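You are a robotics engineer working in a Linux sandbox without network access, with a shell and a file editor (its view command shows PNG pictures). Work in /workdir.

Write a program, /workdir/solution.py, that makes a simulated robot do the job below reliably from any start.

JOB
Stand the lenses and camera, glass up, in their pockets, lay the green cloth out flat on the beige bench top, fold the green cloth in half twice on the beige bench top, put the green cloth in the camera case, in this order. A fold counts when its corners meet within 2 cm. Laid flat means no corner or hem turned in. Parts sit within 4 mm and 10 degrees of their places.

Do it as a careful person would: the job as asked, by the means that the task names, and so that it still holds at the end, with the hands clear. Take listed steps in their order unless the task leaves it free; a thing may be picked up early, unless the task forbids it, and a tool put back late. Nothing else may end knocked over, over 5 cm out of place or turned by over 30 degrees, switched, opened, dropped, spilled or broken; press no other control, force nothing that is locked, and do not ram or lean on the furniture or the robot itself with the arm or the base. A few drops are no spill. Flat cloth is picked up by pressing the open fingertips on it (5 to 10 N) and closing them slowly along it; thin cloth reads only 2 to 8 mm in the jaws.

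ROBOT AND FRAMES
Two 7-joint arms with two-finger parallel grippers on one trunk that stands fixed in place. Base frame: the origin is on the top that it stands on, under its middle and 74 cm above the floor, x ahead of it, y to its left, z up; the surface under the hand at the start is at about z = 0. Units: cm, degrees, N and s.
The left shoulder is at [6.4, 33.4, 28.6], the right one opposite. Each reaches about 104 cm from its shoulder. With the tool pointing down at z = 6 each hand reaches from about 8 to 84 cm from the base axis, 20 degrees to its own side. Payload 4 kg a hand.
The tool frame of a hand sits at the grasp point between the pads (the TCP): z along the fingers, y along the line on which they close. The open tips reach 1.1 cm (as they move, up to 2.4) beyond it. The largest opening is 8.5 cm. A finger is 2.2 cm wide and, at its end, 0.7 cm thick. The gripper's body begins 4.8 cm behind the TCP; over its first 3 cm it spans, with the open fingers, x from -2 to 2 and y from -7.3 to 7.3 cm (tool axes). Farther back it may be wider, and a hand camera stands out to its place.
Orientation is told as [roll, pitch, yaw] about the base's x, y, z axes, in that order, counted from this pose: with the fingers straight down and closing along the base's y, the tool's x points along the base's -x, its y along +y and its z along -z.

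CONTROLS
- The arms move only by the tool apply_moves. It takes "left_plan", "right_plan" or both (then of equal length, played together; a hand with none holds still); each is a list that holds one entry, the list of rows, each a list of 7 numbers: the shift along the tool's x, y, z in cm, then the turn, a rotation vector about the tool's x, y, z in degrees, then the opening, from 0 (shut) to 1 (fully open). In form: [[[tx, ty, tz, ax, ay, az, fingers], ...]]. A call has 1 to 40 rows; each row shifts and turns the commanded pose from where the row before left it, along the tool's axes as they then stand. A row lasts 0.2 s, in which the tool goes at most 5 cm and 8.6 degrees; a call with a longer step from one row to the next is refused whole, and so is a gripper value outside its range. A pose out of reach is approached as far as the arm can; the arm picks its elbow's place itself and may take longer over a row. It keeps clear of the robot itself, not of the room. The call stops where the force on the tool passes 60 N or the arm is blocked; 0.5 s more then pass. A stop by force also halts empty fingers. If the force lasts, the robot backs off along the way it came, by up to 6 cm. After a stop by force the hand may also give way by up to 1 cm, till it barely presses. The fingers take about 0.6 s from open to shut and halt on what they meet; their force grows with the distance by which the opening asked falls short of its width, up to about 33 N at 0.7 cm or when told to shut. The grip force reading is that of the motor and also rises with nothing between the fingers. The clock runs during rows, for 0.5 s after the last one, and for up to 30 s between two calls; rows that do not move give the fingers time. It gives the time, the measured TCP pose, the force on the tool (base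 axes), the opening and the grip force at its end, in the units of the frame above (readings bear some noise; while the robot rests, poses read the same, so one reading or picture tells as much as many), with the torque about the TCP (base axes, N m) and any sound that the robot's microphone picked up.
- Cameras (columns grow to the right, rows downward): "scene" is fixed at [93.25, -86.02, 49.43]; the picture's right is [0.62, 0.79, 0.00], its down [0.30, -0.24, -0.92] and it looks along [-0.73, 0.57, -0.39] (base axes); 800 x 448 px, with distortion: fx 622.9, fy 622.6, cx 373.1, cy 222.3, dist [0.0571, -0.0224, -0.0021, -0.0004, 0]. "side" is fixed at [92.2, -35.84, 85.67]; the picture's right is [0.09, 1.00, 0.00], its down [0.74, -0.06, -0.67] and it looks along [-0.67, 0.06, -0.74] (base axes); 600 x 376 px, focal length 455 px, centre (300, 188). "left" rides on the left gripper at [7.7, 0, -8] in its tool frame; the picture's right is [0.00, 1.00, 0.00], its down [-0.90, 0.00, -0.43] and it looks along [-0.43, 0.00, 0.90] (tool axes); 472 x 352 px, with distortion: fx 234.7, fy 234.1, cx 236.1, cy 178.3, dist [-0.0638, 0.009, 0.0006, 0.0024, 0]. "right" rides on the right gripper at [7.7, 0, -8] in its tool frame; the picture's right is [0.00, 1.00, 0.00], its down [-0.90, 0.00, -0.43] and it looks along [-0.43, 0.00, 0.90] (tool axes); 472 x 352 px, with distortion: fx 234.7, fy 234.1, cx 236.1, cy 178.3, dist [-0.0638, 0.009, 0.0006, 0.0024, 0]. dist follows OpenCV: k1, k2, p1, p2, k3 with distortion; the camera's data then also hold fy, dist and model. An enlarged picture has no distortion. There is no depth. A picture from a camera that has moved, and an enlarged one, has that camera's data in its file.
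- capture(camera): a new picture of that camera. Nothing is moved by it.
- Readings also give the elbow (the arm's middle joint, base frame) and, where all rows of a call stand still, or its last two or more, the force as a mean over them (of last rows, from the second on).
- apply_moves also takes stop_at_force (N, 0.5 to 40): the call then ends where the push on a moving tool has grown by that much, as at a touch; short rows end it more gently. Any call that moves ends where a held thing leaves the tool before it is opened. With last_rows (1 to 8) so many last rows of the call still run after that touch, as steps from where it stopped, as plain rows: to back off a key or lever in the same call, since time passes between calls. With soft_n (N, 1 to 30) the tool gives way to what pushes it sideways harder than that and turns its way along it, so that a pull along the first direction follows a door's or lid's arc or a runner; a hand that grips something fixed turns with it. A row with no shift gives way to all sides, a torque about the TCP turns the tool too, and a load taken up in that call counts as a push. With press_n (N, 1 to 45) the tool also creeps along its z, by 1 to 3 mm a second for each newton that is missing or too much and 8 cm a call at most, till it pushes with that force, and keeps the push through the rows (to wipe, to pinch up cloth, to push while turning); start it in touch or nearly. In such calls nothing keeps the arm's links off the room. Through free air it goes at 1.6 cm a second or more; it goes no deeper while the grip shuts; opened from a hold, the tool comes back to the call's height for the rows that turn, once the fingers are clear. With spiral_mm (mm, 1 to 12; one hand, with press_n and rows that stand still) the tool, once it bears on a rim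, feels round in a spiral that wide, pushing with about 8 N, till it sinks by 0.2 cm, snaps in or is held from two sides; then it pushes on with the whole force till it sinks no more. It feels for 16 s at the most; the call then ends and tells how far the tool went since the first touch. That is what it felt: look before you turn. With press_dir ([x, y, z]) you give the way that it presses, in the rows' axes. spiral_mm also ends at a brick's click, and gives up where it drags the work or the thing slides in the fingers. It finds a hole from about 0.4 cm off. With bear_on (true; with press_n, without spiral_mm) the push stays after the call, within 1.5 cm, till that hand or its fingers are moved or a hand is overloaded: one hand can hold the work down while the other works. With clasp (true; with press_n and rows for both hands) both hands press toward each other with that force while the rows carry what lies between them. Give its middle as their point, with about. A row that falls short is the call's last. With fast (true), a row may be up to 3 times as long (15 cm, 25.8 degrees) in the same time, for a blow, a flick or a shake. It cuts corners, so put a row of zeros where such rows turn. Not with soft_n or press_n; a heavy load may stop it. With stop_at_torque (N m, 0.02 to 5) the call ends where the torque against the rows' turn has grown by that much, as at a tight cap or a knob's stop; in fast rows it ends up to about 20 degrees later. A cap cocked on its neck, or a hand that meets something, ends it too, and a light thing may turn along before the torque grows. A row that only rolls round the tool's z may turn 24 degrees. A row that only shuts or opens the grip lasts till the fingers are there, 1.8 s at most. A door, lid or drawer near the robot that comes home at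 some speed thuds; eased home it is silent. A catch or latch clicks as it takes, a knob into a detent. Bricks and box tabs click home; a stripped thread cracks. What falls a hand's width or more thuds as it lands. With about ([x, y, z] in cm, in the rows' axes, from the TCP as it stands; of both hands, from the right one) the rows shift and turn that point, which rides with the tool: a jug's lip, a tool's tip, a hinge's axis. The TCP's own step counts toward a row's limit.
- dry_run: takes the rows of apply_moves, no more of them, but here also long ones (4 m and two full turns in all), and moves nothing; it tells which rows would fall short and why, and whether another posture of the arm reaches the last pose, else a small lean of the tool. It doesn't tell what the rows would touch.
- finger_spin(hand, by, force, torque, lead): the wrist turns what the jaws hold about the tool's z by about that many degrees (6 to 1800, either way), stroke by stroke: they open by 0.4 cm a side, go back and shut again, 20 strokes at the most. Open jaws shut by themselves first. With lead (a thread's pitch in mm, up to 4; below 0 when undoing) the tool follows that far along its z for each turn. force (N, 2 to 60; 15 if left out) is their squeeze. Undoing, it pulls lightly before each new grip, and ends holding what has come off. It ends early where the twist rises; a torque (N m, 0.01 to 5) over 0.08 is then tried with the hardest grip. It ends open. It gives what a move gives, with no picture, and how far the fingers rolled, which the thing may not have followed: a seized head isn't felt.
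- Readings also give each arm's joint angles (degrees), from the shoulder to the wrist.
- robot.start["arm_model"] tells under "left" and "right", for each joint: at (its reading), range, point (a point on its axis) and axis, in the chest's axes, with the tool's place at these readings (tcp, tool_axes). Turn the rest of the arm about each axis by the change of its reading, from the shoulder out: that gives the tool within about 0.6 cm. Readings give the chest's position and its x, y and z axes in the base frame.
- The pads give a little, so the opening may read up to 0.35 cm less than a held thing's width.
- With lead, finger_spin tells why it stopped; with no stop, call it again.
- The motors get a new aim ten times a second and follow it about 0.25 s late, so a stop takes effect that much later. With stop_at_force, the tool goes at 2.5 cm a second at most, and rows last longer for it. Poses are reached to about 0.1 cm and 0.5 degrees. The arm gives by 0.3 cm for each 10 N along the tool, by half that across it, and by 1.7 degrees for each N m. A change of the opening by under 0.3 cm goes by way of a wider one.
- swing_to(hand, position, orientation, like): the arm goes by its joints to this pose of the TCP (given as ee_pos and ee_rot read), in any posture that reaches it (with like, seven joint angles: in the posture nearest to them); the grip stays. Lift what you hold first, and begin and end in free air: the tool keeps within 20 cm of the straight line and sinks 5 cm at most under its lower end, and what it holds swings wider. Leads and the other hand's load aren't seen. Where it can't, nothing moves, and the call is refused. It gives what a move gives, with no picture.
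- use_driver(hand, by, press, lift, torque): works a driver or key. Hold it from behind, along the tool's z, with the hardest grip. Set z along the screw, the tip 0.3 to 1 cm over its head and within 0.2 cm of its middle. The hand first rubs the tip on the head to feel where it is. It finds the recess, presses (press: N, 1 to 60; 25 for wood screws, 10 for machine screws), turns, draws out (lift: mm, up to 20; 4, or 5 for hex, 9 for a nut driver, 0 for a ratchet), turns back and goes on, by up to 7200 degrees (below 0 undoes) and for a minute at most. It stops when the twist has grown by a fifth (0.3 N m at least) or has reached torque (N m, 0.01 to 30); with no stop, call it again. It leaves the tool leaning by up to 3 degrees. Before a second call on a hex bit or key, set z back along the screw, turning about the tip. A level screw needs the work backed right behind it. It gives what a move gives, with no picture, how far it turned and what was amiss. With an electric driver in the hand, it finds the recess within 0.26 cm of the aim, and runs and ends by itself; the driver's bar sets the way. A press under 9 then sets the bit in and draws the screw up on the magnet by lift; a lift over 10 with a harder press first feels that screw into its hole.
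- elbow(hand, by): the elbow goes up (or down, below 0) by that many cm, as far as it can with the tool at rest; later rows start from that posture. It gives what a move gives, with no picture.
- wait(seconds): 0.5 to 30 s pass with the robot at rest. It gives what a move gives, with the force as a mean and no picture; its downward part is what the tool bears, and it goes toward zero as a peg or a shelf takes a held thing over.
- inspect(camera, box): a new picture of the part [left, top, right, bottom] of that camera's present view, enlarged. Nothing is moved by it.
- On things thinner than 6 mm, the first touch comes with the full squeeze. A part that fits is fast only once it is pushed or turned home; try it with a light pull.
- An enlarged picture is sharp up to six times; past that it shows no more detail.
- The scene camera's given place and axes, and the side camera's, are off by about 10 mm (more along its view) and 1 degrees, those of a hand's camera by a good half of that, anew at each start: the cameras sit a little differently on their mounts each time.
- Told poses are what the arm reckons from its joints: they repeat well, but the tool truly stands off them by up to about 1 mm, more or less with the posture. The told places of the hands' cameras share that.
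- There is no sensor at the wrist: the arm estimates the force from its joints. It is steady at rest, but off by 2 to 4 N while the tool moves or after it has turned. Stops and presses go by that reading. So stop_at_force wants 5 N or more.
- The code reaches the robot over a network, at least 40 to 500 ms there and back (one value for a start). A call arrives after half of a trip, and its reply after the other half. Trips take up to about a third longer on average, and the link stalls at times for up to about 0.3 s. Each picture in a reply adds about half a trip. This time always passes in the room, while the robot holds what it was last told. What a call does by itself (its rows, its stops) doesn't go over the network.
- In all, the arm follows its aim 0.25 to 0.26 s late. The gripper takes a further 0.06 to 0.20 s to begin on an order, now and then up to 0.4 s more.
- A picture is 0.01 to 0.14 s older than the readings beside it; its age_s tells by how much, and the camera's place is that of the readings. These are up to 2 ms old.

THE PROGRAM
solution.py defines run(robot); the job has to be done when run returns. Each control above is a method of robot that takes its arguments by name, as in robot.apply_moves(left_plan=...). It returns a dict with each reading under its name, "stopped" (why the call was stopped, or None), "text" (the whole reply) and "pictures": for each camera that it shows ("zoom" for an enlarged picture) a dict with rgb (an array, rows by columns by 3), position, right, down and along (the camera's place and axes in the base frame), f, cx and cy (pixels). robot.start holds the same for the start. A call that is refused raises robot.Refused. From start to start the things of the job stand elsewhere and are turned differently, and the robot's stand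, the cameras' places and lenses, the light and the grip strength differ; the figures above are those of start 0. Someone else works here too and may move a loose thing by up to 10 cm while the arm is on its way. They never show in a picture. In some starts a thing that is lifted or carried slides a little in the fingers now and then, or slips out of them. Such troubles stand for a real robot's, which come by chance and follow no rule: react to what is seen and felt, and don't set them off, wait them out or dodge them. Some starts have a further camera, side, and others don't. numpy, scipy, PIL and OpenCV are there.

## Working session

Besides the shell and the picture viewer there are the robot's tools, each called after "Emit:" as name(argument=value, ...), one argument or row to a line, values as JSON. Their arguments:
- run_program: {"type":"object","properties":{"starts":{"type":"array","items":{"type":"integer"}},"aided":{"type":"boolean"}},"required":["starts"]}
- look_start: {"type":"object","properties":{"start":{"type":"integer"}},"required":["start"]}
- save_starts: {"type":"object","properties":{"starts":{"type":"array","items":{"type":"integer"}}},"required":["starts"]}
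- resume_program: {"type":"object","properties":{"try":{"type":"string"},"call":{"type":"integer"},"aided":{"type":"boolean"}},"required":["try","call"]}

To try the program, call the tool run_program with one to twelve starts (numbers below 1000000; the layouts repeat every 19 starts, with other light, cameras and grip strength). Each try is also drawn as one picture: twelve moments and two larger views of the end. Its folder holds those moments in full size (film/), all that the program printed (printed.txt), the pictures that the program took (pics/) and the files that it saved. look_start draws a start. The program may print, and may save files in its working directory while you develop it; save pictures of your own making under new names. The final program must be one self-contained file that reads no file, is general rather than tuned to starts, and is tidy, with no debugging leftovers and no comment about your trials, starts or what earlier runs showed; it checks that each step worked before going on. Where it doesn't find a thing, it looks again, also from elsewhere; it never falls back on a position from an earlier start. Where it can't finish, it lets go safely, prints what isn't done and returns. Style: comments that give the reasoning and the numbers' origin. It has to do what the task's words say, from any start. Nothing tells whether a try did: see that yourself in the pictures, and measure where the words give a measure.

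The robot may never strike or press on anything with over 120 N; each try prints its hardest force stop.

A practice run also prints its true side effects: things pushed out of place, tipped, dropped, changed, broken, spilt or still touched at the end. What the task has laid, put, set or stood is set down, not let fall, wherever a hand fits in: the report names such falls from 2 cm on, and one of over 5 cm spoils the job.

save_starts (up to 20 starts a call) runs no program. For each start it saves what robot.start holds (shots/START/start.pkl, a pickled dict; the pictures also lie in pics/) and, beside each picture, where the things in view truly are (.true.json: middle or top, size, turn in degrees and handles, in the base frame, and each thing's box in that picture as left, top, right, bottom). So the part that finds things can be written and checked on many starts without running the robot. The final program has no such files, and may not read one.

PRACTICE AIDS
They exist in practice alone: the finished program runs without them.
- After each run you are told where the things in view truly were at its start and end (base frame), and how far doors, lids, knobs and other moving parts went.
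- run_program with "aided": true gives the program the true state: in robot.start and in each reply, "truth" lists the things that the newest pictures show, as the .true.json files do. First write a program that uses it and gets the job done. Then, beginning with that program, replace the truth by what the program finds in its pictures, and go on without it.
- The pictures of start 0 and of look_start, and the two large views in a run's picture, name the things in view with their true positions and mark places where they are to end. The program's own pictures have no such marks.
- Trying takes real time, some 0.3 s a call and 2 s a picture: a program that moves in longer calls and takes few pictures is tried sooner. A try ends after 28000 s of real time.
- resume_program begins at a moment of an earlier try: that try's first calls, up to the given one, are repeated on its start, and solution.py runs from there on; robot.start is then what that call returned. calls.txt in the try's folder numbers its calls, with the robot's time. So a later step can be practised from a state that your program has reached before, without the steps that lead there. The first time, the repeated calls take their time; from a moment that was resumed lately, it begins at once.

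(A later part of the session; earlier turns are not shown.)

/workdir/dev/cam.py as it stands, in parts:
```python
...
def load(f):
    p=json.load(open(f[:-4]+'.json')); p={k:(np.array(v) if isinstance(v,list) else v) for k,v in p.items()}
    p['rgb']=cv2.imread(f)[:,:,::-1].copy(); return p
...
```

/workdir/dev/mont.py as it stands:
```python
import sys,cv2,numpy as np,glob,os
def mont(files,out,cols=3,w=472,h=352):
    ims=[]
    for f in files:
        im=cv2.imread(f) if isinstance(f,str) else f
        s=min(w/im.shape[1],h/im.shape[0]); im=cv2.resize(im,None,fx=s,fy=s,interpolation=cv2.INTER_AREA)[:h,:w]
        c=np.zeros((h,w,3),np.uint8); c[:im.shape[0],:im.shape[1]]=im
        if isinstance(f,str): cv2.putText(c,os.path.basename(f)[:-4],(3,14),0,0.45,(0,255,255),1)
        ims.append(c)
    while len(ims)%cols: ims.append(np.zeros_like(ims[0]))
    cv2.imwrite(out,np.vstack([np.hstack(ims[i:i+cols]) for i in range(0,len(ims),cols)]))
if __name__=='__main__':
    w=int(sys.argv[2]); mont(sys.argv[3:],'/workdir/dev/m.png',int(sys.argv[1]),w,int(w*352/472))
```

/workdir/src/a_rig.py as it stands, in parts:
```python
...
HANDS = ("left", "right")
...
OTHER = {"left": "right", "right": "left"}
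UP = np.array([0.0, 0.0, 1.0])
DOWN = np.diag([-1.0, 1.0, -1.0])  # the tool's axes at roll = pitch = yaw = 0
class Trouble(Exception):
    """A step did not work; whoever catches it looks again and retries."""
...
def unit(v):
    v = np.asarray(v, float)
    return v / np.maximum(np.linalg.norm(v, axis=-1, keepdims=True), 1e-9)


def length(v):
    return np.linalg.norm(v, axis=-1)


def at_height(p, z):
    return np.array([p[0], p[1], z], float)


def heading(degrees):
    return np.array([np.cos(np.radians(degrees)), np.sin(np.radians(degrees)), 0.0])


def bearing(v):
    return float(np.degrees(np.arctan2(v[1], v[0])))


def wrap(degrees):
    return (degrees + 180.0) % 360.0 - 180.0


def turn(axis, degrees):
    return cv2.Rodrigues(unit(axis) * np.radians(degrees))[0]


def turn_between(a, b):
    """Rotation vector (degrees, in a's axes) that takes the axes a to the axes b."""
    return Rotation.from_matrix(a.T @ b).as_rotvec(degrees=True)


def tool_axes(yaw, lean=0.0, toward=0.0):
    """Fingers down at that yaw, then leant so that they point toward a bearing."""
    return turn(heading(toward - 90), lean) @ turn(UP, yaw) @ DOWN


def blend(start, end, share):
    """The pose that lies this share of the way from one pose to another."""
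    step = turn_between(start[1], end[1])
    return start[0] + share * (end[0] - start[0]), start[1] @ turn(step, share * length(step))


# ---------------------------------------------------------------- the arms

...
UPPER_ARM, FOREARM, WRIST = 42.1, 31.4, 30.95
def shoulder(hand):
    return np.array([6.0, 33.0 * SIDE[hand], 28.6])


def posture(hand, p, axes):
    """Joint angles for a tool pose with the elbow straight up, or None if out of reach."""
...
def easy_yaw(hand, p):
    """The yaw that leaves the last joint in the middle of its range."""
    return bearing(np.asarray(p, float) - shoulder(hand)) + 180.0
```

View /workdir/dev/m.png

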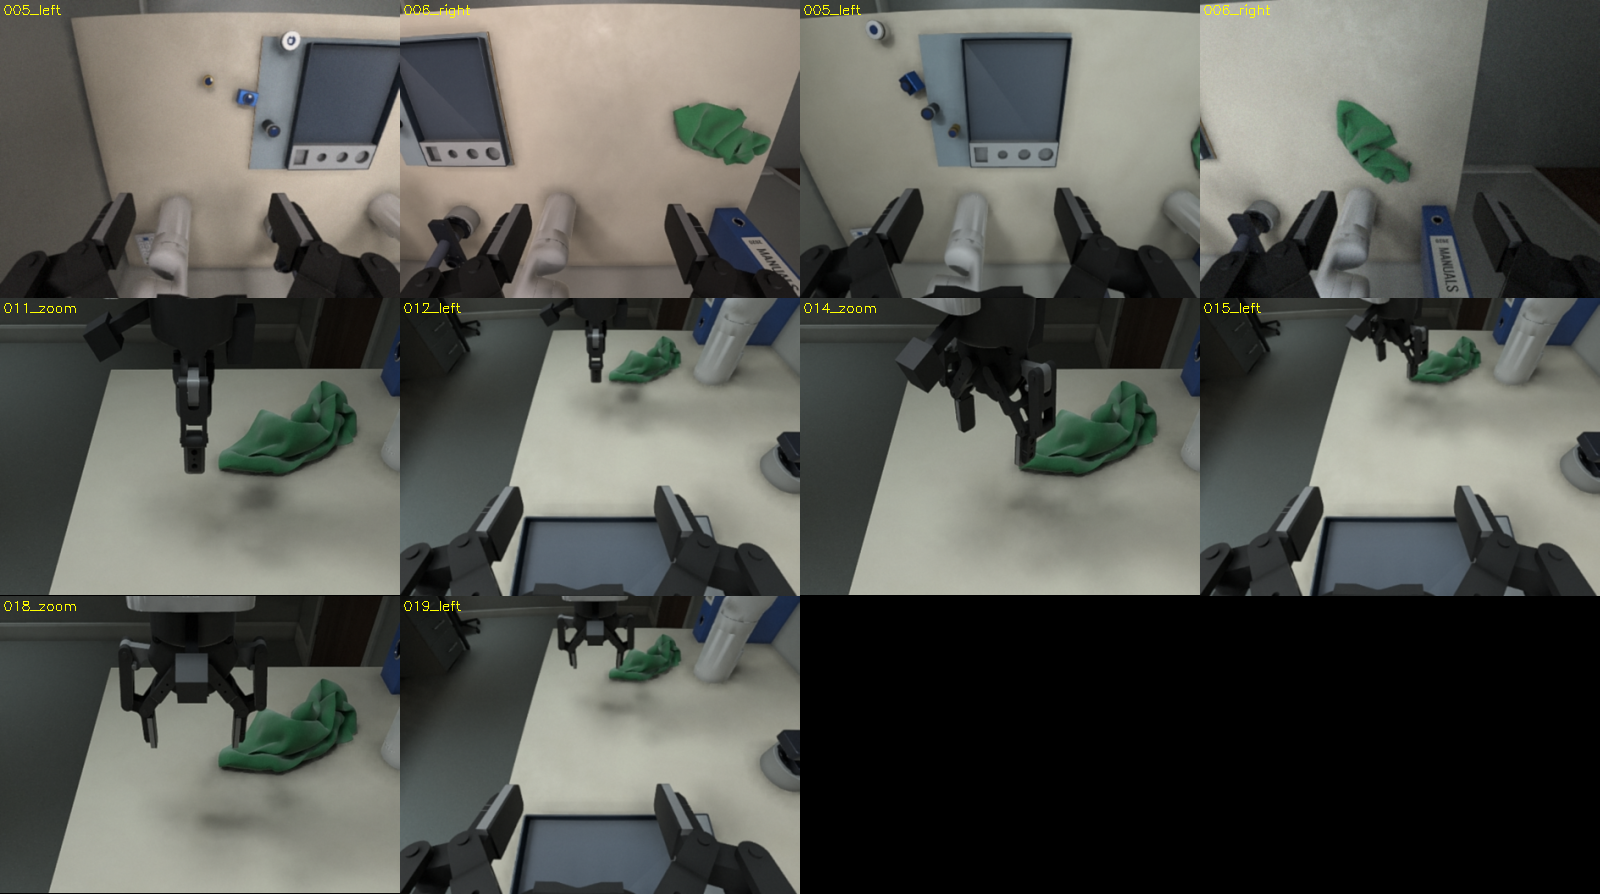

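```bash
cd /workdir
python3 - <<'EOF'
s=open('src/a_rig.py').read()
a=s.index('def blend('); b=s.index('# ---------------------------------------------------------------- the arms')
s=s[:a]+'''def lean_and_yaw(axes):
    """Undoes tool_axes: the lean as a rotation vector, and the yaw, in degrees."""
    lean = unit(np.cross(-UP, axes[:, 2])) * np.degrees(np.arccos(np.clip(-axes[2, 2], -1, 1)))
    return lean, bearing(-(turn(lean, -length(lean)) @ axes)[:, 0])


'''+s[b:]
s+='''

def strain(hand, p, axes):
    """Under 1 the pose is comfortable. Beyond, a joint nears its end, and the arm answers
    that by throwing its elbow out, as far as the walls behind and beside the bench."""
    q = posture(hand, p, axes)
    if q is None:
        return 9.0
    return max(abs(q[0]) / 95, (45 - q[1]) / 50, abs(q[3] - 80) / 58, abs(q[4]) / 110,
               abs(q[5] - 61) / 49, abs(q[6]) / 122)


def between(hand, start, end, shares):
    """Poses on the straight way between two, turning the way round the last joint allows."""
    leans, yaws = [], []
    for p, axes in (start[:2], end[:2]):
        lean, yaw = lean_and_yaw(axes)
        middle = easy_yaw(hand, p - WRIST * axes[:, 2])
        leans.append(lean)
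        yaws.append(middle + wrap(yaw - middle))
    poses = []
    for share in shares:
        lean = leans[0] + share * (leans[1] - leans[0])
        yaw = yaws[0] + share * (yaws[1] - yaws[0])
        poses.append((start[0] + share * (end[0] - start[0]),
                      turn(lean, length(lean)) @ turn(UP, yaw) @ DOWN))
    return poses


def easy_axes(hand, p, yaws, most=45):
    """Tool axes at one of these yaws with the least lean that brings p into comfortable reach."""
    outward = bearing(p - shoulder(hand))
    options = [(tool_axes(yaw, lean, outward), lean) for yaw in yaws
               for lean in range(-most, most + 1, 5)]
    costs = [(max(s, 1.0), abs(lean), s) for axes, lean in options for s in [strain(hand, p, axes)]]
    return options[costs.index(min(costs))][0]


# ---------------------------------------------------------------- pictures

CAMERA_PLACE = np.array([7.7, 0.0, -8.0])  # in the tool's axes


class View:
    """A hand camera's picture. mount is that camera's error (shift in cm, turn in degrees, both
    in its own axes); all its views share the array, so calibrating corrects the older ones too."""

    def __init__(self, picture, mount):
        self.rgb = np.ascontiguousarray(picture["rgb"])
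        self.mount = mount
        self.told_eye = np.array(picture["position"], float)
        self.told_axes = np.array([picture[k] for k in ("right", "down", "along")], float).T
        self.focal = np.array([picture["f"], picture.get("fy", picture["f"])], float)
        self.centre = np.array([picture["cx"], picture["cy"]], float)
        self.dist = np.array(picture.get("dist", np.zeros(5)), float)
        self.size = np.array(self.rgb.shape[1::-1])

    @property
    def eye(self):
        return self.told_eye + self.told_axes @ self.mount[:3]

    @property
    def axes(self):
        return self.told_axes @ turn(self.mount[3:], length(self.mount[3:]))

    def pixels(self, points):
        local = (np.asarray(points, float) - self.eye) @ self.axes
        xy = local[..., :2] / np.maximum(local[..., 2:], 1e-3)
        if self.dist.any():
            k1, k2, p1, p2, _ = self.dist
            x, y = xy[..., 0], xy[..., 1]
            r = np.minimum(x * x + y * y, 2.5)  # the polynomial folds back outside the picture
            gain = 1 + k1 * r + k2 * r * r
            xy = np.stack([x * gain + 2 * p1 * x * y + p2 * (r + 2 * x * x),
                           y * gain + 2 * p2 * x * y + p1 * (r + 2 * y * y)], axis=-1)
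        return xy * self.focal + self.centre

    def rays(self, pixels):
        xy = (np.asarray(pixels, float).reshape(-1, 1, 2) - self.centre) / self.focal
        xy = cv2.undistortPoints(xy, np.eye(3), self.dist).reshape(-1, 2)
        return unit(np.c_[xy, np.ones(len(xy))] @ self.axes.T)

    def on_plane(self, pixels, z):
        rays = self.rays(pixels)
        return self.eye + rays * ((z - self.eye[2]) / rays[:, 2:])

    def inside(self, pixels):
        return np.all((pixels >= 0) & (pixels <= self.size - 1), axis=-1)


# ---------------------------------------------------------------- the robot

FULL_OPENING = 8.5
ROW_SECONDS = 0.2


class Rig:
    """Moves in the base frame and pictures, on top of the robot's own calls."""

    def __init__(self, robot):
        self.robot = robot
        self.state = dict(robot.start)
        self.opening = {hand: min(self.width(hand), FULL_OPENING) for hand in HANDS}
        self.mount = {hand: np.zeros(6) for hand in HANDS}
        self.lens = {hand: (robot.start["pictures"][hand], self.pose(hand)) for hand in HANDS}

    def call(self, name, **arguments):
        try:
            reply = getattr(self.robot, name)(**arguments)
        except self.robot.Refused as refusal:
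            raise Trouble(f"{name} was refused: {refusal}") from None
        self.state.update(reply)
        return reply

    def pose(self, hand):
        told = Rotation.from_euler("xyz", self.state[hand + "_ee_rot"], degrees=True)
        return np.array(self.state[hand + "_ee_pos"], float), told.as_matrix() @ DOWN

    def width(self, hand):
        return float(self.state[hand + "_width"])

    def force(self, hand):
        return np.array(self.state[hand + "_force"], float)

    def move(self, paths, speed=20.0, rest=0, **options):
        """Takes each hand named in paths through its list of (position, axes) or (position, axes,
        opening in cm), the hands in step, at up to speed cm/s. Tells why it stopped, or None."""
        now = {hand: (*self.pose(hand), self.opening[hand]) for hand in paths}
        rows = {hand: [] for hand in paths}
        for goals in zip(*paths.values()):
            goals = {hand: (*goal, now[hand][2])[:3] for hand, goal in zip(paths, goals)}
            count = 1
            for hand, goal in goals.items():
                way = between(hand, now[hand], goal, np.linspace(0, 1, 5))
                degrees = 4 * max(length(turn_between(a[1], b[1])) for a, b in zip(way, way[1:]))
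                count = max(count, degrees / 8.0,  # a row may turn 8.6 degrees
                            length(goal[0] - now[hand][0]) / (speed * ROW_SECONDS),
                            abs(goal[2] - now[hand][2]) / (speed * ROW_SECONDS))
            count = int(np.ceil(count))
            shares = np.arange(1, count + 1) / count
            for hand, goal in goals.items():
                p, axes, opening = now[hand]
                for share, (next_p, next_axes) in zip(shares, between(hand, now[hand], goal, shares)):
                    fingers = np.clip((opening + share * (goal[2] - opening)) / FULL_OPENING, 0, 1)
                    row = [*(axes.T @ (next_p - p)), *turn_between(axes, next_axes), fingers]
                    rows[hand].append([float(value) for value in row])
                    p, axes = next_p, next_axes
                now[hand] = goal
        for hand in paths:
            rows[hand] += [[0.0] * 6 + rows[hand][-1][6:]] * rest
            self.opening[hand] = now[hand][2]
        for first in range(0, len(rows[hand]), 40):
            plans = {hand + "_plan": [rows[hand][first:first + 40]] for hand in paths}
            stopped = self.call("apply_moves", **plans, **options)["stopped"]
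            if stopped:
                return stopped
        return None

    def glide(self, paths, **options):
        """A move on which nothing should be met or lost."""
        stopped = self.move(paths, **options)
        if stopped:
            raise Trouble(stopped)

    def swing(self, hand, p, axes):
        angles = Rotation.from_matrix(axes @ DOWN).as_euler("xyz", degrees=True)
        self.call("swing_to", hand=hand, position=p.tolist(), orientation=angles.tolist(),
                  like=posture(hand, p, axes).tolist())

    def raise_elbow(self, hand):
        """Rows let the elbow drift sideways, toward the walls; this puts it back on top."""
        q = posture(hand, *self.pose(hand))
        if q is not None:
            top = shoulder(hand)[2] + UPPER_ARM * np.cos(np.radians(q[1]))
            sag = top - self.state[hand + "_elbow"][2]
            if sag > 1.0:
                self.call("elbow", hand=hand, by=float(sag + 1.0))

    def look(self, hand, points=None):
        """A picture from that hand: the whole, or enlarged on these points."""
        if points is None:
            return View(self.call("capture", camera=hand)["pictures"][hand], self.mount[hand])
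        # The camera rides on the tool, so its first picture tells where a point of the tool's
        # frame shows.
        picture, (first_p, first_axes) = self.lens[hand]
        first = View(picture, self.mount[hand])
        p, axes = self.pose(hand)
        pixels = first.pixels((np.asarray(points) - p) @ axes @ first_axes.T + first_p)
        half = np.clip((np.ptp(pixels, axis=0) / first.size).max(), 1 / 6, 1) * first.size / 2
        middle = np.clip((pixels.min(axis=0) + pixels.max(axis=0)) / 2, half, first.size - half)
        box = [int(round(v)) for v in (*(middle - half), *(middle + half))]
        return View(self.call("inspect", camera=hand, box=box)["pictures"]["zoom"], self.mount[hand])


def viewpoint(hand, target, distance, slant=0.0, toward=0.0, twist=0.0):
    """A comfortable tool pose whose camera sees target from that distance, as nearly as may be
    along a line slanted toward a bearing and with the last joint twisted that far."""
    best = None
    wanted = tool_axes(0, slant, toward)[:, 2]
    outward = heading(bearing(target - shoulder(hand)))
    for give in np.linspace(-0.9, 0.9, 13):
        sight = unit(wanted + give * outward)
        for less in (1.0, 0.7, 0.4, 0.0):
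            axes = tool_axes(easy_yaw(hand, target - (distance + 20) * sight) + less * twist,
                             np.degrees(np.arccos(-sight[2])), bearing(sight))
            # The part of the picture above the fingers has its middle 12 degrees off the tool's z.
            axes = axes @ turn([0, 1, 0], 12)
            p = target - distance * sight - axes @ CAMERA_PLACE
            cost = 20 * max(strain(hand, p, axes) - 0.95, 0) + abs(give) + 0.5 * (1 - less)
            if best is None or cost < best[0]:
                best = cost, p, axes
    return best[1:]


def box_points(middle, half):
    signs = np.array([[x, y, z] for x in (-1, 1) for y in (-1, 1) for z in (-1, 1)])
    return np.asarray(middle) + signs * half
'''
open('src/a_rig.py','w').write(s)
EOF
cat > dev/hook.py <<'EOF'

# ---- dev instrumentation
import time as _t, pickle as _pk
np.set_printoptions(precision=2,suppress=True,linewidth=200)
_T0=_t.time(); _N=[0]; _TR={}; _V=[0]
def log(*a):
    with open('log.txt','a') as f: f.write(' '.join(str(x) for x in a)+'\n')
print=log
_call=Rig.call
def _c(self,name,**k):
    try: r=_call(self,name,**k)
    except Trouble as e:
        log('   ! REFUSED',e); raise
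    _N[0]+=1
    for t in r.get('truth',[]):
        if 'centre' in t: _TR[t['name']]=t
    if name not in('capture','inspect','dry_run'):
        hs=[h for h in HANDS if h+'_plan' in k or k.get('hand')==h]
        log('   #%d %.0fs/%.0f %s'%(_N[0],self.state['clock'],_t.time()-_T0,name[:5]),*['%s %s F%s w%.2f g%.0f el%s'%(h[0],np.round(self.pose(h)[0],2),np.round(self.force(h)),self.width(h),self.state[h+'_gripper_force'],np.round(self.state[h+'_elbow'])) for h in hs],(r['stopped'] or '')[:110],*[l for l in r['text'].split('\n') if not l.startswith(('left','right','clock','chest','stopped'))])
    return r
Rig.call=_c
_look=Rig.look
def _l(self,hand,points=None):
    v=_look(self,hand,points); _V[0]+=1; v.n=_V[0]
    pic=dict(next(iter(self.state['pictures'].values())))
    cv2.imwrite('v%03d.png'%v.n,pic.pop('rgb')[:,:,::-1])
    with open('views.pkl','ab') as f: _pk.dump(dict(n=v.n,pic=pic,hand=hand,pose={h:self.pose(h) for h in HANDS},width={h:self.width(h) for h in HANDS},mount=self.mount[hand].copy(),truth=dict(_TR),call=_N[0]),f)
    log('   view',v.n,hand,'#%d'%_N[0])
    return v
Rig.look=_l
def snap(rig,cam='side'):
    if cam in rig.robot.start['pictures']: rig.call('capture',camera=cam)
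def cl():
    t=_TR.get('green cloth')
    if t: log('CLOTH',t['own_corners'],t['top_z'],t['lies_open'],{k:v for k,v in t.items() if k not in('name','centre','corners','own_corners','top_z','lies_open')} or '')
    return t
EOF
cat > dev/exp2.py <<'EOF'
def run(robot):
    rig=Rig(robot)
    for t in robot.start['truth']:
        if 'centre' in t: _TR[t['name']]=t
    cy=_TR['camera case']['centre'][1]; cl0=at_height(_TR['green cloth']['centre'],0)
    home={'right':(np.array([40,-45,40.]),tool_axes(180)),'left':(np.array([42,25,40.]),tool_axes(180))}
    for h in (('right','left') if cy>0 else ('left','right')): rig.swing(h,*home[h])
    rig.look('left'); rig.look('right')
    strip=np.array([25,cy,3.3]); zone=np.array([40,cy+22,2.])
    for slant,toward,twist in ((25,180,0),(25,-90,60),(25,90,-60)):
        rig.move({'left':[viewpoint('left',zone,36,slant,toward,twist)]}); rig.raise_elbow('left')
        rig.look('left',box_points(zone,[18,11,2]))
    for n in ('silver lens','black lens','gold lens','blue camera'):
        rig.look('left',box_points(_TR[n]['centre'],3.5))
    for h in HANDS:
        for d,tw in ((24,-80),(34,0),(24,80)):
            rig.move({h:[viewpoint(h,strip,d,0,0,tw)]}); rig.raise_elbow(h)
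            rig.look(h,box_points(strip,[5,12.5,0]))
            if tw==0: rig.look(h)
        rig.move({h:[home[h]]}); rig.raise_elbow(h)
        if h=='left':
            for n in ('silver lens','black lens','gold lens','blue camera'):
                rig.look('left',box_points(_TR[n]['centre'],3.5))
    for toward in (180,0):
        rig.move({'right':[viewpoint('right',cl0,34,15,toward,0)]})
        rig.look('right',box_points(cl0,[16,14,0]))
EOF
cat src/a_rig.py dev/hook.py dev/exp2.py > solution.py; python3 -c "
exec(open('solution.py').read())
import builtins
for cy in(-9,21):
  strip=np.array([25,cy,3.3]); zone=np.array([40,cy+22,2.])
  for h,t,a in [('left',zone,(36,25,180,0)),('left',zone,(36,25,-90,60)),('left',zone,(36,25,90,-60))]+[(h,strip,(d,0,0,tw)) for h in HANDS for d,tw in ((24,-80),(34,0),(24,80))]:
    p,R=viewpoint(h,t,*a); builtins.print(h,p.round(),(p-31*R[:,2]).round(),posture(h,p,R).round())
"
```

```text
left [46. 15. 28.] [54. 17. 58.] [19. 28.  0. 76. -8. 88.  1.]
left [38. 19. 28.] [35. 27. 58.] [ 12.   1.   0. 112. -15.  60. -73.]
left [42.  7. 28.] [45. -1. 58.] [41. 29.  0. 73.  7. 90. 69.]
left [30. -6. 18.] [35. -2. 48.] [ 50.  28.   0.  96. -14.  58. 103.]
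left [23. -4. 28.] [20.  2. 58.] [ 66.   7.   0. 106.   0.  55.  -0.]
left [ 19. -10.  18.] [ 13. -12.  48.] [  81.   28.    0.   96.   14.   58. -103.]
right [20. -6. 18.] [14. -3. 48.] [  75.   11.    0.  122.   15.   50. -113.]
right [26. -8. 29.] [27. -6. 59.] [ 52.   7.   0. 103.  -0.  74.   0.]
right [ 29. -13.  18.] [ 33. -18.  48.] [ 29.  11.   0. 122. -15.  50. 113.]
left [46. 42. 29.] [53. 41. 59.] [-10.  24.   0.  81.   4.  87.  -1.]
left [41. 49. 28.] [43. 56. 59.] [-32.  19.   0.  89. -10.  82. -70.]
left [39. 37. 29.] [38. 30. 59.] [  5.   5.   0. 108.  14.  68.  72.]
left [29. 25. 18.] [35. 29. 48.] [  8.  10.   0. 125. -10.  56. 110.]
left [29. 18. 28.] [35. 15. 58.] [ 32.   7.   0. 106.  -0.  80.  -0.]
left [23. 15. 18.] [22.  8. 48.] [  56.   10.    0.  125.   10.   56. -110.]
right [19. 22. 18.] [13. 23. 48.] [ 83.  41.   0.  72.  13.  68. -97.]
right [23. 15. 28.] [21.  9. 58.] [71. 21.  0. 87. -0. 60.  0.]
right [30. 18. 18.] [36. 15. 48.] [ 58.  41.   0.  72. -13.  68.  97.]
```

```bash
cd /workdir; python3 - <<'EOF'
s=open('src/a_rig.py').read()
s=s.replace("""    return max(abs(q[0]) / 95, (45 - q[1]) / 50, abs(q[3] - 80) / 58, abs(q[4]) / 110,
               abs(q[5] - 61) / 49, abs(q[6]) / 122)""","""    # Two arms' radii and the camera on the wrist want 21 cm from the other arm's column.
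    gap = min(length((at - shoulder(OTHER[hand]))[:2]) for at in (p - WRIST * axes[:, 2],
                                                                  p - WRIST / 2 * axes[:, 2]))
    return max(abs(q[0]) / 95, (45 - q[1]) / 50, abs(q[3] - 80) / 58, abs(q[4]) / 110,
               abs(q[5] - 61) / 49, abs(q[6]) / 122, 1 + (19 - gap) / 20)""").replace("want 21 cm","want 19 cm")
open('src/a_rig.py','w').write(s)
s=open('dev/exp2.py').read()
s=s.replace("    strip=np","    home['left']=(np.array([40,cy+34,38.]),tool_axes(180))\n    strip=np")
open('dev/exp2.py','w').write(s)
EOF
cat src/a_rig.py dev/hook.py dev/exp2.py > solution.py
```

```text
(no output)
```

Emit:
run_program(
  starts=[3,4,6,7,8,9,10,13,15,16,17,18],
  aided=true,
)

```text
start 3: the program ran to its end; ended at 65 s after 41 calls; force stops 0; side effects: none; picture: runs/006_start3/film.png
truly, at the start (base frame, cm): silver lens middle [53.9, 49.9, 1.9], turned -162.0 degrees; black lens middle [36.7, 40.5, 3.6], turned -156.0 degrees; gold lens middle [31.6, 35.6, 3.0], turned 71.0 degrees; blue camera middle [42.8, 44.6, 2.4], turned -61.0 degrees; green cloth middle [23.2, -37.6, 2.0], its own corners [[19.7, -47.1, 0.1], [14.1, -37.3, 0.2], [32.0, -37.2, 0.1], [25.2, -44.0, 0.1]], 22% lying open; beige bench top top [16.5, 10.5, 0.0], turned 90.0 degrees; camera case top [39.9, 21.0, 1.3], turned 90.0 degrees; camera kit board middle [36.5, 25.5, 0.5], turned 90.0 degrees; camera case middle [36.5, 21.0, 2.2], turned 90.0 degrees
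truly, at the end (base frame, cm): silver lens middle [53.9, 49.9, 1.9], turned -162.0 degrees; black lens middle [36.7, 40.5, 3.6], turned -156.0 degrees; gold lens middle [31.6, 35.6, 3.0], turned 71.0 degrees; blue camera middle [42.8, 44.6, 2.4], turned -61.0 degrees; green cloth middle [23.2, -37.6, 2.0], its own corners [[19.7, -47.1, 0.1], [14.1, -37.3, 0.2], [32.0, -37.2, 0.1], [25.2, -44.0, 0.1]], 22% lying open; beige bench top top [16.5, 10.5, 0.0], turned 90.0 degrees; camera case top [39.9, 21.0, 1.3], turned 90.0 degrees; ring binder middle [-10.5, -55.5, 15.9], turned 90.0 degrees

start 4: the program ran to its end; ended at 71 s after 40 calls; force stops 0; side effects: none; picture: runs/006_start4/film.png
truly, at the start (base frame, cm): silver lens middle [51.7, 13.4, 2.4], turned 142.0 degrees; black lens middle [29.2, 6.0, 3.6], turned -3.0 degrees; gold lens middle [33.8, 15.3, 1.1], turned -179.0 degrees; blue camera middle [26.1, 21.8, 2.0], turned -97.0 degrees; green cloth middle [26.1, -71.9, 1.7], its own corners [[26.2, -82.3, 0.1], [17.0, -76.5, 0.1], [33.8, -69.0, 0.1], [29.9, -76.2, 0.2]], 22% lying open; beige bench top top [16.5, -19.5, 0.0], turned 90.0 degrees; camera case top [39.9, -9.0, 1.3], turned 90.0 degrees; camera kit board middle [36.5, -4.5, 0.5], turned 90.0 degrees; camera case middle [36.5, -9.0, 2.2], turned 90.0 degrees
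truly, at the end (base frame, cm): silver lens middle [51.7, 13.4, 2.4], turned 142.0 degrees; black lens middle [29.2, 6.0, 3.6], turned -3.0 degrees; gold lens middle [33.8, 15.3, 1.1], turned -179.0 degrees; blue camera middle [26.1, 21.8, 2.0], turned -97.0 degrees; green cloth middle [26.1, -71.9, 1.7], its own corners [[26.2, -82.3, 0.1], [17.0, -76.5, 0.1], [33.8, -69.0, 0.1], [29.9, -76.2, 0.2]], 22% lying open; beige bench top top [16.5, -19.5, 0.0], turned 90.0 degrees; camera case top [39.9, -9.0, 1.3], turned 90.0 degrees; ring binder middle [-10.5, -85.5, 15.9], turned 90.0 degrees

start 6: the program ran to its end; ended at 65 s after 40 calls; force stops 0; side effects: none; picture: runs/006_start6/film.png
truly, at the start (base frame, cm): silver lens middle [44.6, 14.4, 1.9], turned 19.0 degrees; black lens middle [51.6, 14.8, 1.4], turned -175.0 degrees; gold lens middle [33.3, 14.7, 1.1], turned -179.0 degrees; blue camera middle [55.5, 5.9, 2.0], turned 180.0 degrees; green cloth middle [28.1, -74.6, 1.9], its own corners [[26.9, -81.3, 0.1], [18.8, -74.3, 0.1], [39.7, -71.5, 0.1], [30.5, -81.5, 0.2]], 22% lying open; beige bench top top [16.5, -19.5, 0.0], turned 90.0 degrees; camera case top [39.9, -9.0, 1.3], turned 90.0 degrees; camera kit board middle [36.5, -4.5, 0.5], turned 90.0 degrees; camera case middle [36.5, -9.0, 2.2], turned 90.0 degrees
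truly, at the end (base frame, cm): silver lens middle [44.6, 14.4, 1.9], turned 19.0 degrees; black lens middle [51.6, 14.8, 1.4], turned -175.0 degrees; gold lens middle [33.3, 14.7, 1.1], turned -179.0 degrees; blue camera middle [55.5, 5.9, 2.0], turned 180.0 degrees; green cloth middle [28.1, -74.6, 1.9], its own corners [[26.9, -81.3, 0.1], [18.8, -74.3, 0.1], [39.7, -71.5, 0.1], [30.5, -81.5, 0.2]], 22% lying open; beige bench top top [16.5, -19.5, 0.0], turned 90.0 degrees; camera case top [39.9, -9.0, 1.3], turned 90.0 degrees; ring binder middle [-10.5, -85.5, 15.9], turned 90.0 degrees

start 7: the program ran to its end; ended at 75 s after 41 calls; force stops 0; side effects: none; picture: runs/006_start7/film.png
truly, at the start (base frame, cm): silver lens middle [48.7, 40.1, 2.8], turned -154.0 degrees; black lens middle [21.4, 36.6, 3.6], turned -179.0 degrees; gold lens middle [40.2, 41.5, 3.0], turned -92.0 degrees; blue camera middle [35.6, 39.5, 2.9], turned -159.0 degrees; green cloth middle [28.6, -42.7, 1.8], its own corners [[27.4, -50.4, 0.1], [19.3, -44.1, 0.3], [39.7, -37.8, 0.1], [30.5, -50.1, 0.2]], 26% lying open; beige bench top top [16.5, 10.5, 0.0], turned 90.0 degrees; camera case top [39.9, 21.0, 1.3], turned 90.0 degrees; camera kit board middle [36.5, 25.5, 0.5], turned 90.0 degrees; camera case middle [36.5, 21.0, 2.2], turned 90.0 degrees
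truly, at the end (base frame, cm): silver lens middle [48.7, 40.1, 2.8], turned -154.0 degrees; black lens middle [21.4, 36.6, 3.6], turned -179.0 degrees; gold lens middle [40.2, 41.5, 3.0], turned -92.0 degrees; blue camera middle [35.6, 39.5, 2.9], turned -159.0 degrees; green cloth middle [28.6, -42.7, 1.8], its own corners [[27.4, -50.4, 0.1], [19.3, -44.1, 0.3], [39.7, -37.8, 0.1], [30.5, -50.1, 0.2]], 26% lying open; beige bench top top [16.5, 10.5, 0.0], turned 90.0 degrees; camera case top [39.9, 21.0, 1.3], turned 90.0 degrees; ring binder middle [-10.5, -55.5, 15.9], turned 90.0 degrees

start 8: the program ran to its end; ended at 75 s after 41 calls; force stops 0; side effects: none; picture: runs/006_start8/film.png
truly, at the start (base frame, cm): silver lens middle [35.2, 43.5, 2.4], turned -64.0 degrees; black lens middle [25.1, 37.3, 3.6], turned 90.0 degrees; gold lens middle [32.8, 35.4, 3.0], turned 102.0 degrees; blue camera middle [42.6, 45.4, 1.5], turned -87.0 degrees; green cloth middle [22.5, -44.7, 1.7], its own corners [[17.2, -51.1, 0.1], [12.2, -42.0, 0.1], [34.4, -44.4, 0.1], [21.1, -51.2, 2.8]], 24% lying open; beige bench top top [16.5, 10.5, 0.0], turned 90.0 degrees; camera case top [39.9, 21.0, 1.3], turned 90.0 degrees; camera kit board middle [36.5, 25.5, 0.5], turned 90.0 degrees; camera case middle [36.5, 21.0, 2.2], turned 90.0 degrees
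truly, at the end (base frame, cm): silver lens middle [35.2, 43.5, 2.4], turned -64.0 degrees; black lens middle [25.1, 37.3, 3.6], turned 90.0 degrees; gold lens middle [32.8, 35.4, 3.0], turned 102.0 degrees; blue camera middle [42.6, 45.4, 1.5], turned -87.0 degrees; green cloth middle [22.5, -44.7, 1.7], its own corners [[17.2, -51.1, 0.1], [12.2, -42.0, 0.1], [34.4, -44.4, 0.1], [21.1, -51.2, 2.8]], 24% lying open; beige bench top top [16.5, 10.5, 0.0], turned 90.0 degrees; camera case top [39.9, 21.0, 1.3], turned 90.0 degrees; ring binder middle [-10.5, -55.5, 15.9], turned 90.0 degrees

start 9: the program ran to its end; ended at 76 s after 41 calls; force stops 0; side effects: none; picture: runs/006_start9/film.png
truly, at the start (base frame, cm): silver lens middle [40.1, 47.8, 1.9], turned 0.0 degrees; black lens middle [35.3, 44.7, 1.4], turned 0.0 degrees; gold lens middle [36.4, 54.1, 2.1], turned 20.0 degrees; blue camera middle [55.5, 36.3, 2.4], turned -109.0 degrees; green cloth middle [24.8, -38.3, 1.6], its own corners [[21.4, -46.1, 0.1], [14.0, -38.5, 1.0], [39.0, -30.8, 0.1], [25.1, -45.9, 0.3]], 28% lying open; beige bench top top [16.5, 10.5, 0.0], turned 90.0 degrees; camera case top [39.9, 21.0, 1.3], turned 90.0 degrees; camera case middle [36.5, 21.0, 2.2], turned 90.0 degrees; camera kit board middle [36.5, 25.5, 0.5], turned 90.0 degrees
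truly, at the end (base frame, cm): silver lens middle [40.1, 47.8, 1.9], turned 0.0 degrees; black lens middle [35.3, 44.7, 1.4], turned 0.0 degrees; gold lens middle [36.4, 54.1, 2.1], turned 20.0 degrees; blue camera middle [55.5, 36.3, 2.4], turned -109.0 degrees; green cloth middle [24.8, -38.3, 1.6], its own corners [[21.4, -46.1, 0.1], [14.0, -38.5, 1.0], [39.0, -30.8, 0.1], [25.1, -45.9, 0.3]], 28% lying open; beige bench top top [16.5, 10.5, 0.0], turned 90.0 degrees; camera case top [39.9, 21.0, 1.3], turned 90.0 degrees; ring binder middle [-10.5, -55.5, 15.9], turned 90.0 degrees

start 10: the program ran to its end; ended at 67 s after 41 calls; force stops 0; side effects: none; picture: runs/006_start10/film.png
truly, at the start (base frame, cm): silver lens middle [47.6, 13.6, 2.4], turned -94.0 degrees; black lens middle [38.4, 7.1, 3.6], turned 174.0 degrees; gold lens middle [52.4, 10.8, 3.0], turned -122.0 degrees; blue camera middle [33.6, 14.6, 2.4], turned -169.0 degrees; green cloth middle [24.9, -75.2, 1.8], its own corners [[23.6, -84.9, 0.1], [15.5, -78.7, 0.1], [34.7, -73.0, 0.1], [26.4, -82.2, 0.2]], 24% lying open; beige bench top top [16.5, -19.5, 0.0], turned 90.0 degrees; camera case top [39.9, -9.0, 1.3], turned 90.0 degrees; camera kit board middle [36.5, -4.5, 0.5], turned 90.0 degrees; camera case middle [36.5, -9.0, 2.2], turned 90.0 degrees
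truly, at the end (base frame, cm): silver lens middle [47.6, 13.6, 2.4], turned -94.0 degrees; black lens middle [38.4, 7.1, 3.6], turned 174.0 degrees; gold lens middle [52.4, 10.8, 3.0], turned -122.0 degrees; blue camera middle [33.6, 14.6, 2.4], turned -169.0 degrees; green cloth middle [24.9, -75.2, 1.8], its own corners [[23.6, -84.9, 0.1], [15.5, -78.7, 0.1], [34.7, -73.0, 0.1], [26.4, -82.2, 0.2]], 24% lying open; beige bench top top [16.5, -19.5, 0.0], turned 90.0 degrees; camera case top [39.9, -9.0, 1.3], turned 90.0 degrees; ring binder middle [-10.5, -85.5, 15.9], turned 90.0 degrees

start 13: the program ran to its end; ended at 84 s after 41 calls; force stops 0; side effects: none; picture: runs/006_start13/film.png
truly, at the start (base frame, cm): silver lens middle [43.8, 13.5, 2.4], turned 6.0 degrees; black lens middle [47.2, 5.7, 3.6], turned 176.0 degrees; gold lens middle [51.5, 10.7, 3.0], turned 46.0 degrees; blue camera middle [29.3, 22.9, 2.0], turned -13.0 degrees; green cloth middle [28.2, -78.8, 2.0], its own corners [[24.3, -89.9, 0.1], [18.5, -78.2, 0.2], [39.1, -76.5, 1.3], [33.1, -85.4, 0.3]], 20% lying open; beige bench top top [16.5, -19.5, 0.0], turned 90.0 degrees; camera case top [39.9, -9.0, 1.3], turned 90.0 degrees; camera kit board middle [36.5, -4.5, 0.5], turned 90.0 degrees; camera case middle [36.5, -9.0, 2.2], turned 90.0 degrees
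truly, at the end (base frame, cm): silver lens middle [43.8, 13.5, 2.4], turned 6.0 degrees; black lens middle [47.2, 5.7, 3.6], turned 176.0 degrees; gold lens middle [51.5, 10.7, 3.0], turned 46.0 degrees; blue camera middle [29.3, 22.9, 2.0], turned -13.0 degrees; green cloth middle [28.2, -78.8, 2.0], its own corners [[24.3, -89.9, 0.1], [18.5, -78.2, 0.2], [39.1, -76.5, 1.3], [33.1, -85.4, 0.3]], 20% lying open; beige bench top top [16.5, -19.5, 0.0], turned 90.0 degrees; camera case top [39.9, -9.0, 1.3], turned 90.0 degrees; ring binder middle [-10.5, -85.5, 15.9], turned 90.0 degrees

start 15: the program ran to its end; ended at 73 s after 40 calls; force stops 0; side effects: none; picture: runs/006_start15/film.png
truly, at the start (base frame, cm): silver lens middle [40.5, 16.1, 1.8], turned -5.0 degrees; black lens middle [48.2, 15.6, 1.4], turned 178.0 degrees; gold lens middle [31.3, 18.9, 2.1], turned -9.0 degrees; blue camera middle [47.0, 6.6, 2.9], turned -83.0 degrees; green cloth middle [24.3, -77.2, 1.7], its own corners [[18.1, -83.1, 0.1], [13.9, -72.8, 0.4], [39.1, -76.5, 0.3], [22.7, -84.1, 0.9]], 24% lying open; beige bench top top [16.5, -19.5, 0.0], turned 90.0 degrees; camera case top [39.9, -9.0, 1.3], turned 90.0 degrees; camera kit board middle [36.5, -4.5, 0.5], turned 90.0 degrees; camera case middle [36.5, -9.0, 2.2], turned 90.0 degrees
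truly, at the end (base frame, cm): silver lens middle [40.5, 16.1, 1.8], turned -5.0 degrees; black lens middle [48.2, 15.6, 1.4], turned 178.0 degrees; gold lens middle [31.3, 18.9, 2.1], turned -9.0 degrees; blue camera middle [47.0, 6.6, 2.9], turned -83.0 degrees; green cloth middle [24.3, -77.2, 1.7], its own corners [[18.1, -83.1, 0.1], [13.9, -72.8, 0.4], [39.1, -76.5, 0.3], [22.7, -84.1, 0.9]], 24% lying open; beige bench top top [16.5, -19.5, 0.0], turned 90.0 degrees; camera case top [39.9, -9.0, 1.3], turned 90.0 degrees; ring binder middle [-10.5, -85.5, 15.9], turned 90.0 degrees

start 16: the program ran to its end; ended at 77 s after 41 calls; force stops 0; side effects: none; picture: runs/006_start16/film.png
truly, at the start (base frame, cm): silver lens middle [52.8, 6.8, 2.8], turned -36.0 degrees; black lens middle [55.6, 14.6, 2.7], turned 106.0 degrees; gold lens middle [39.6, 18.0, 2.1], turned 3.0 degrees; blue camera middle [46.3, 11.4, 2.9], turned 93.0 degrees; green cloth middle [18.4, -73.6, 1.9], its own corners [[19.6, -81.5, 0.1], [9.5, -78.8, 0.7], [25.3, -67.5, 0.1], [24.6, -78.9, 0.1]], 23% lying open; beige bench top top [16.5, -19.5, 0.0], turned 90.0 degrees; camera case top [39.9, -9.0, 1.3], turned 90.0 degrees; camera kit board middle [36.5, -4.5, 0.5], turned 90.0 degrees; camera case middle [36.5, -9.0, 2.2], turned 90.0 degrees
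truly, at the end (base frame, cm): silver lens middle [52.8, 6.8, 2.8], turned -36.0 degrees; black lens middle [55.6, 14.6, 2.7], turned 106.0 degrees; gold lens middle [39.6, 18.0, 2.1], turned 3.0 degrees; blue camera middle [46.3, 11.4, 2.9], turned 93.0 degrees; green cloth middle [18.4, -73.6, 1.9], its own corners [[19.6, -81.5, 0.1], [9.5, -78.8, 0.7], [25.3, -67.5, 0.1], [24.6, -78.9, 0.1]], 23% lying open; beige bench top top [16.5, -19.5, 0.0], turned 90.0 degrees; camera case top [39.9, -9.0, 1.3], turned 90.0 degrees; ring binder middle [-10.5, -85.5, 15.9], turned 90.0 degrees

start 17: the program ran to its end; ended at 61 s after 40 calls; force stops 0; side effects: none; picture: runs/006_start17/film.png
truly, at the start (base frame, cm): silver lens middle [40.3, 7.3, 2.8], turned 90.0 degrees; black lens middle [34.3, 9.9, 3.6], turned -171.0 degrees; gold lens middle [51.9, 13.7, 2.1], turned 24.0 degrees; blue camera middle [44.2, 17.3, 2.0], turned 12.0 degrees; green cloth middle [23.0, -74.4, 2.1], its own corners [[22.7, -83.0, 0.1], [13.0, -77.3, 0.7], [31.6, -66.2, 0.1], [26.5, -80.3, 0.4]], 24% lying open; camera case top [39.9, -9.0, 1.3], turned 90.0 degrees; camera kit board middle [36.5, -4.5, 0.5], turned 90.0 degrees; camera case middle [36.5, -9.0, 2.2], turned 90.0 degrees
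truly, at the end (base frame, cm): silver lens middle [40.3, 7.3, 2.8], turned 90.0 degrees; black lens middle [34.3, 9.9, 3.6], turned -171.0 degrees; gold lens middle [51.9, 13.7, 2.1], turned 24.0 degrees; blue camera middle [44.2, 17.3, 2.0], turned 12.0 degrees; green cloth middle [23.0, -74.4, 2.1], its own corners [[22.7, -83.0, 0.1], [13.0, -77.3, 0.7], [31.6, -66.2, 0.1], [26.5, -80.3, 0.4]], 24% lying open; beige bench top top [16.5, -19.5, 0.0], turned 90.0 degrees; camera case top [39.9, -9.0, 1.3], turned 90.0 degrees; ring binder middle [-10.5, -85.5, 15.9], turned 90.0 degrees

start 18: the program ran to its end; ended at 63 s after 41 calls; force stops 0; side effects: none; picture: runs/006_start18/film.png
truly, at the start (base frame, cm): silver lens middle [40.3, 37.3, 2.8], turned 90.0 degrees; black lens middle [46.7, 45.3, 1.4], turned -180.0 degrees; gold lens middle [35.1, 37.3, 3.0], turned 41.0 degrees; blue camera middle [24.5, 47.5, 2.0], turned -60.0 degrees; green cloth middle [18.5, -43.6, 1.7], its own corners [[18.5, -52.7, 0.1], [9.2, -46.3, 0.4], [28.7, -39.9, 0.1], [20.5, -50.8, 0.1]], 25% lying open; beige bench top top [16.5, 10.5, 0.0], turned 90.0 degrees; camera case top [39.9, 21.0, 1.3], turned 90.0 degrees; camera case middle [36.5, 21.0, 2.2], turned 90.0 degrees; camera kit board middle [36.5, 25.5, 0.5], turned 90.0 degrees
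truly, at the end (base frame, cm): silver lens middle [40.3, 37.3, 2.8], turned 90.0 degrees; black lens middle [46.7, 45.3, 1.4], turned -180.0 degrees; gold lens middle [35.1, 37.3, 3.0], turned 41.0 degrees; blue camera middle [24.5, 47.5, 2.0], turned -60.0 degrees; green cloth middle [18.5, -43.6, 1.7], its own corners [[18.5, -52.7, 0.1], [9.2, -46.3, 0.4], [28.7, -39.9, 0.1], [20.5, -50.8, 0.1]], 25% lying open; beige bench top top [16.5, 10.5, 0.0], turned 90.0 degrees; camera case top [39.9, 21.0, 1.3], turned 90.0 degrees; ring binder middle [-10.5, -55.5, 15.9], turned 90.0 degrees
```

```bash
cd /workdir; tail -qn2 runs/006*/log.txt | grep apply | cut -c1-30; grep -h -i -E "stop|short|REFU|clear" runs/006*/log.txt | cut -c1-300 | head; cat > dev/dv.py <<'EOF'
import sys,pickle,glob,os
sys.path.insert(0,'/workdir/dev')
for f in sorted(glob.glob('/workdir/src/*.py')): exec(compile(open(f).read(),f,'exec'))
from mont import mont
np.set_printoptions(precision=2,suppress=True,linewidth=200)
def views(run):
    run=glob.glob('/workdir/runs/'+run)[0]; out={}; M={h:np.zeros(6) for h in HANDS}
    with open(run+'/views.pkl','rb') as f:
        while 1:
            try: d=pickle.load(f)
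            except EOFError: break
            d['pic']['rgb']=cv2.imread(run+'/v%03d.png'%d['n'])[:,:,::-1]
            M[d['hand']][:]=d['mount']
            v=View(d['pic'],M[d['hand']]); v.d=d; v.n=d['n']; v.truth=d['truth']; out[d['n']]=v
    return out
EOF
python3 dev/mont.py 6 300 runs/006_start8/v0*.png
```

```text
   #40 66s/144 apply r [ 17.86
   #40 83s/174 apply r [ 20.92
   #39 72s/155 apply r [ 17.37
   #40 76s/154 apply r [ 13.14
   #39 61s/131 apply r [ 16.26
   #40 62s/141 apply r [ 19.88
   #40 65s/144 apply r [ 28.87
   #39 70s/153 apply r [ 18.8 
   #39 65s/144 apply r [ 20.73
   #40 74s/163 apply r [ 30.89
   #40 74s/163 apply r [ 24.11
   #40 76s/161 apply r [ 27.29
```

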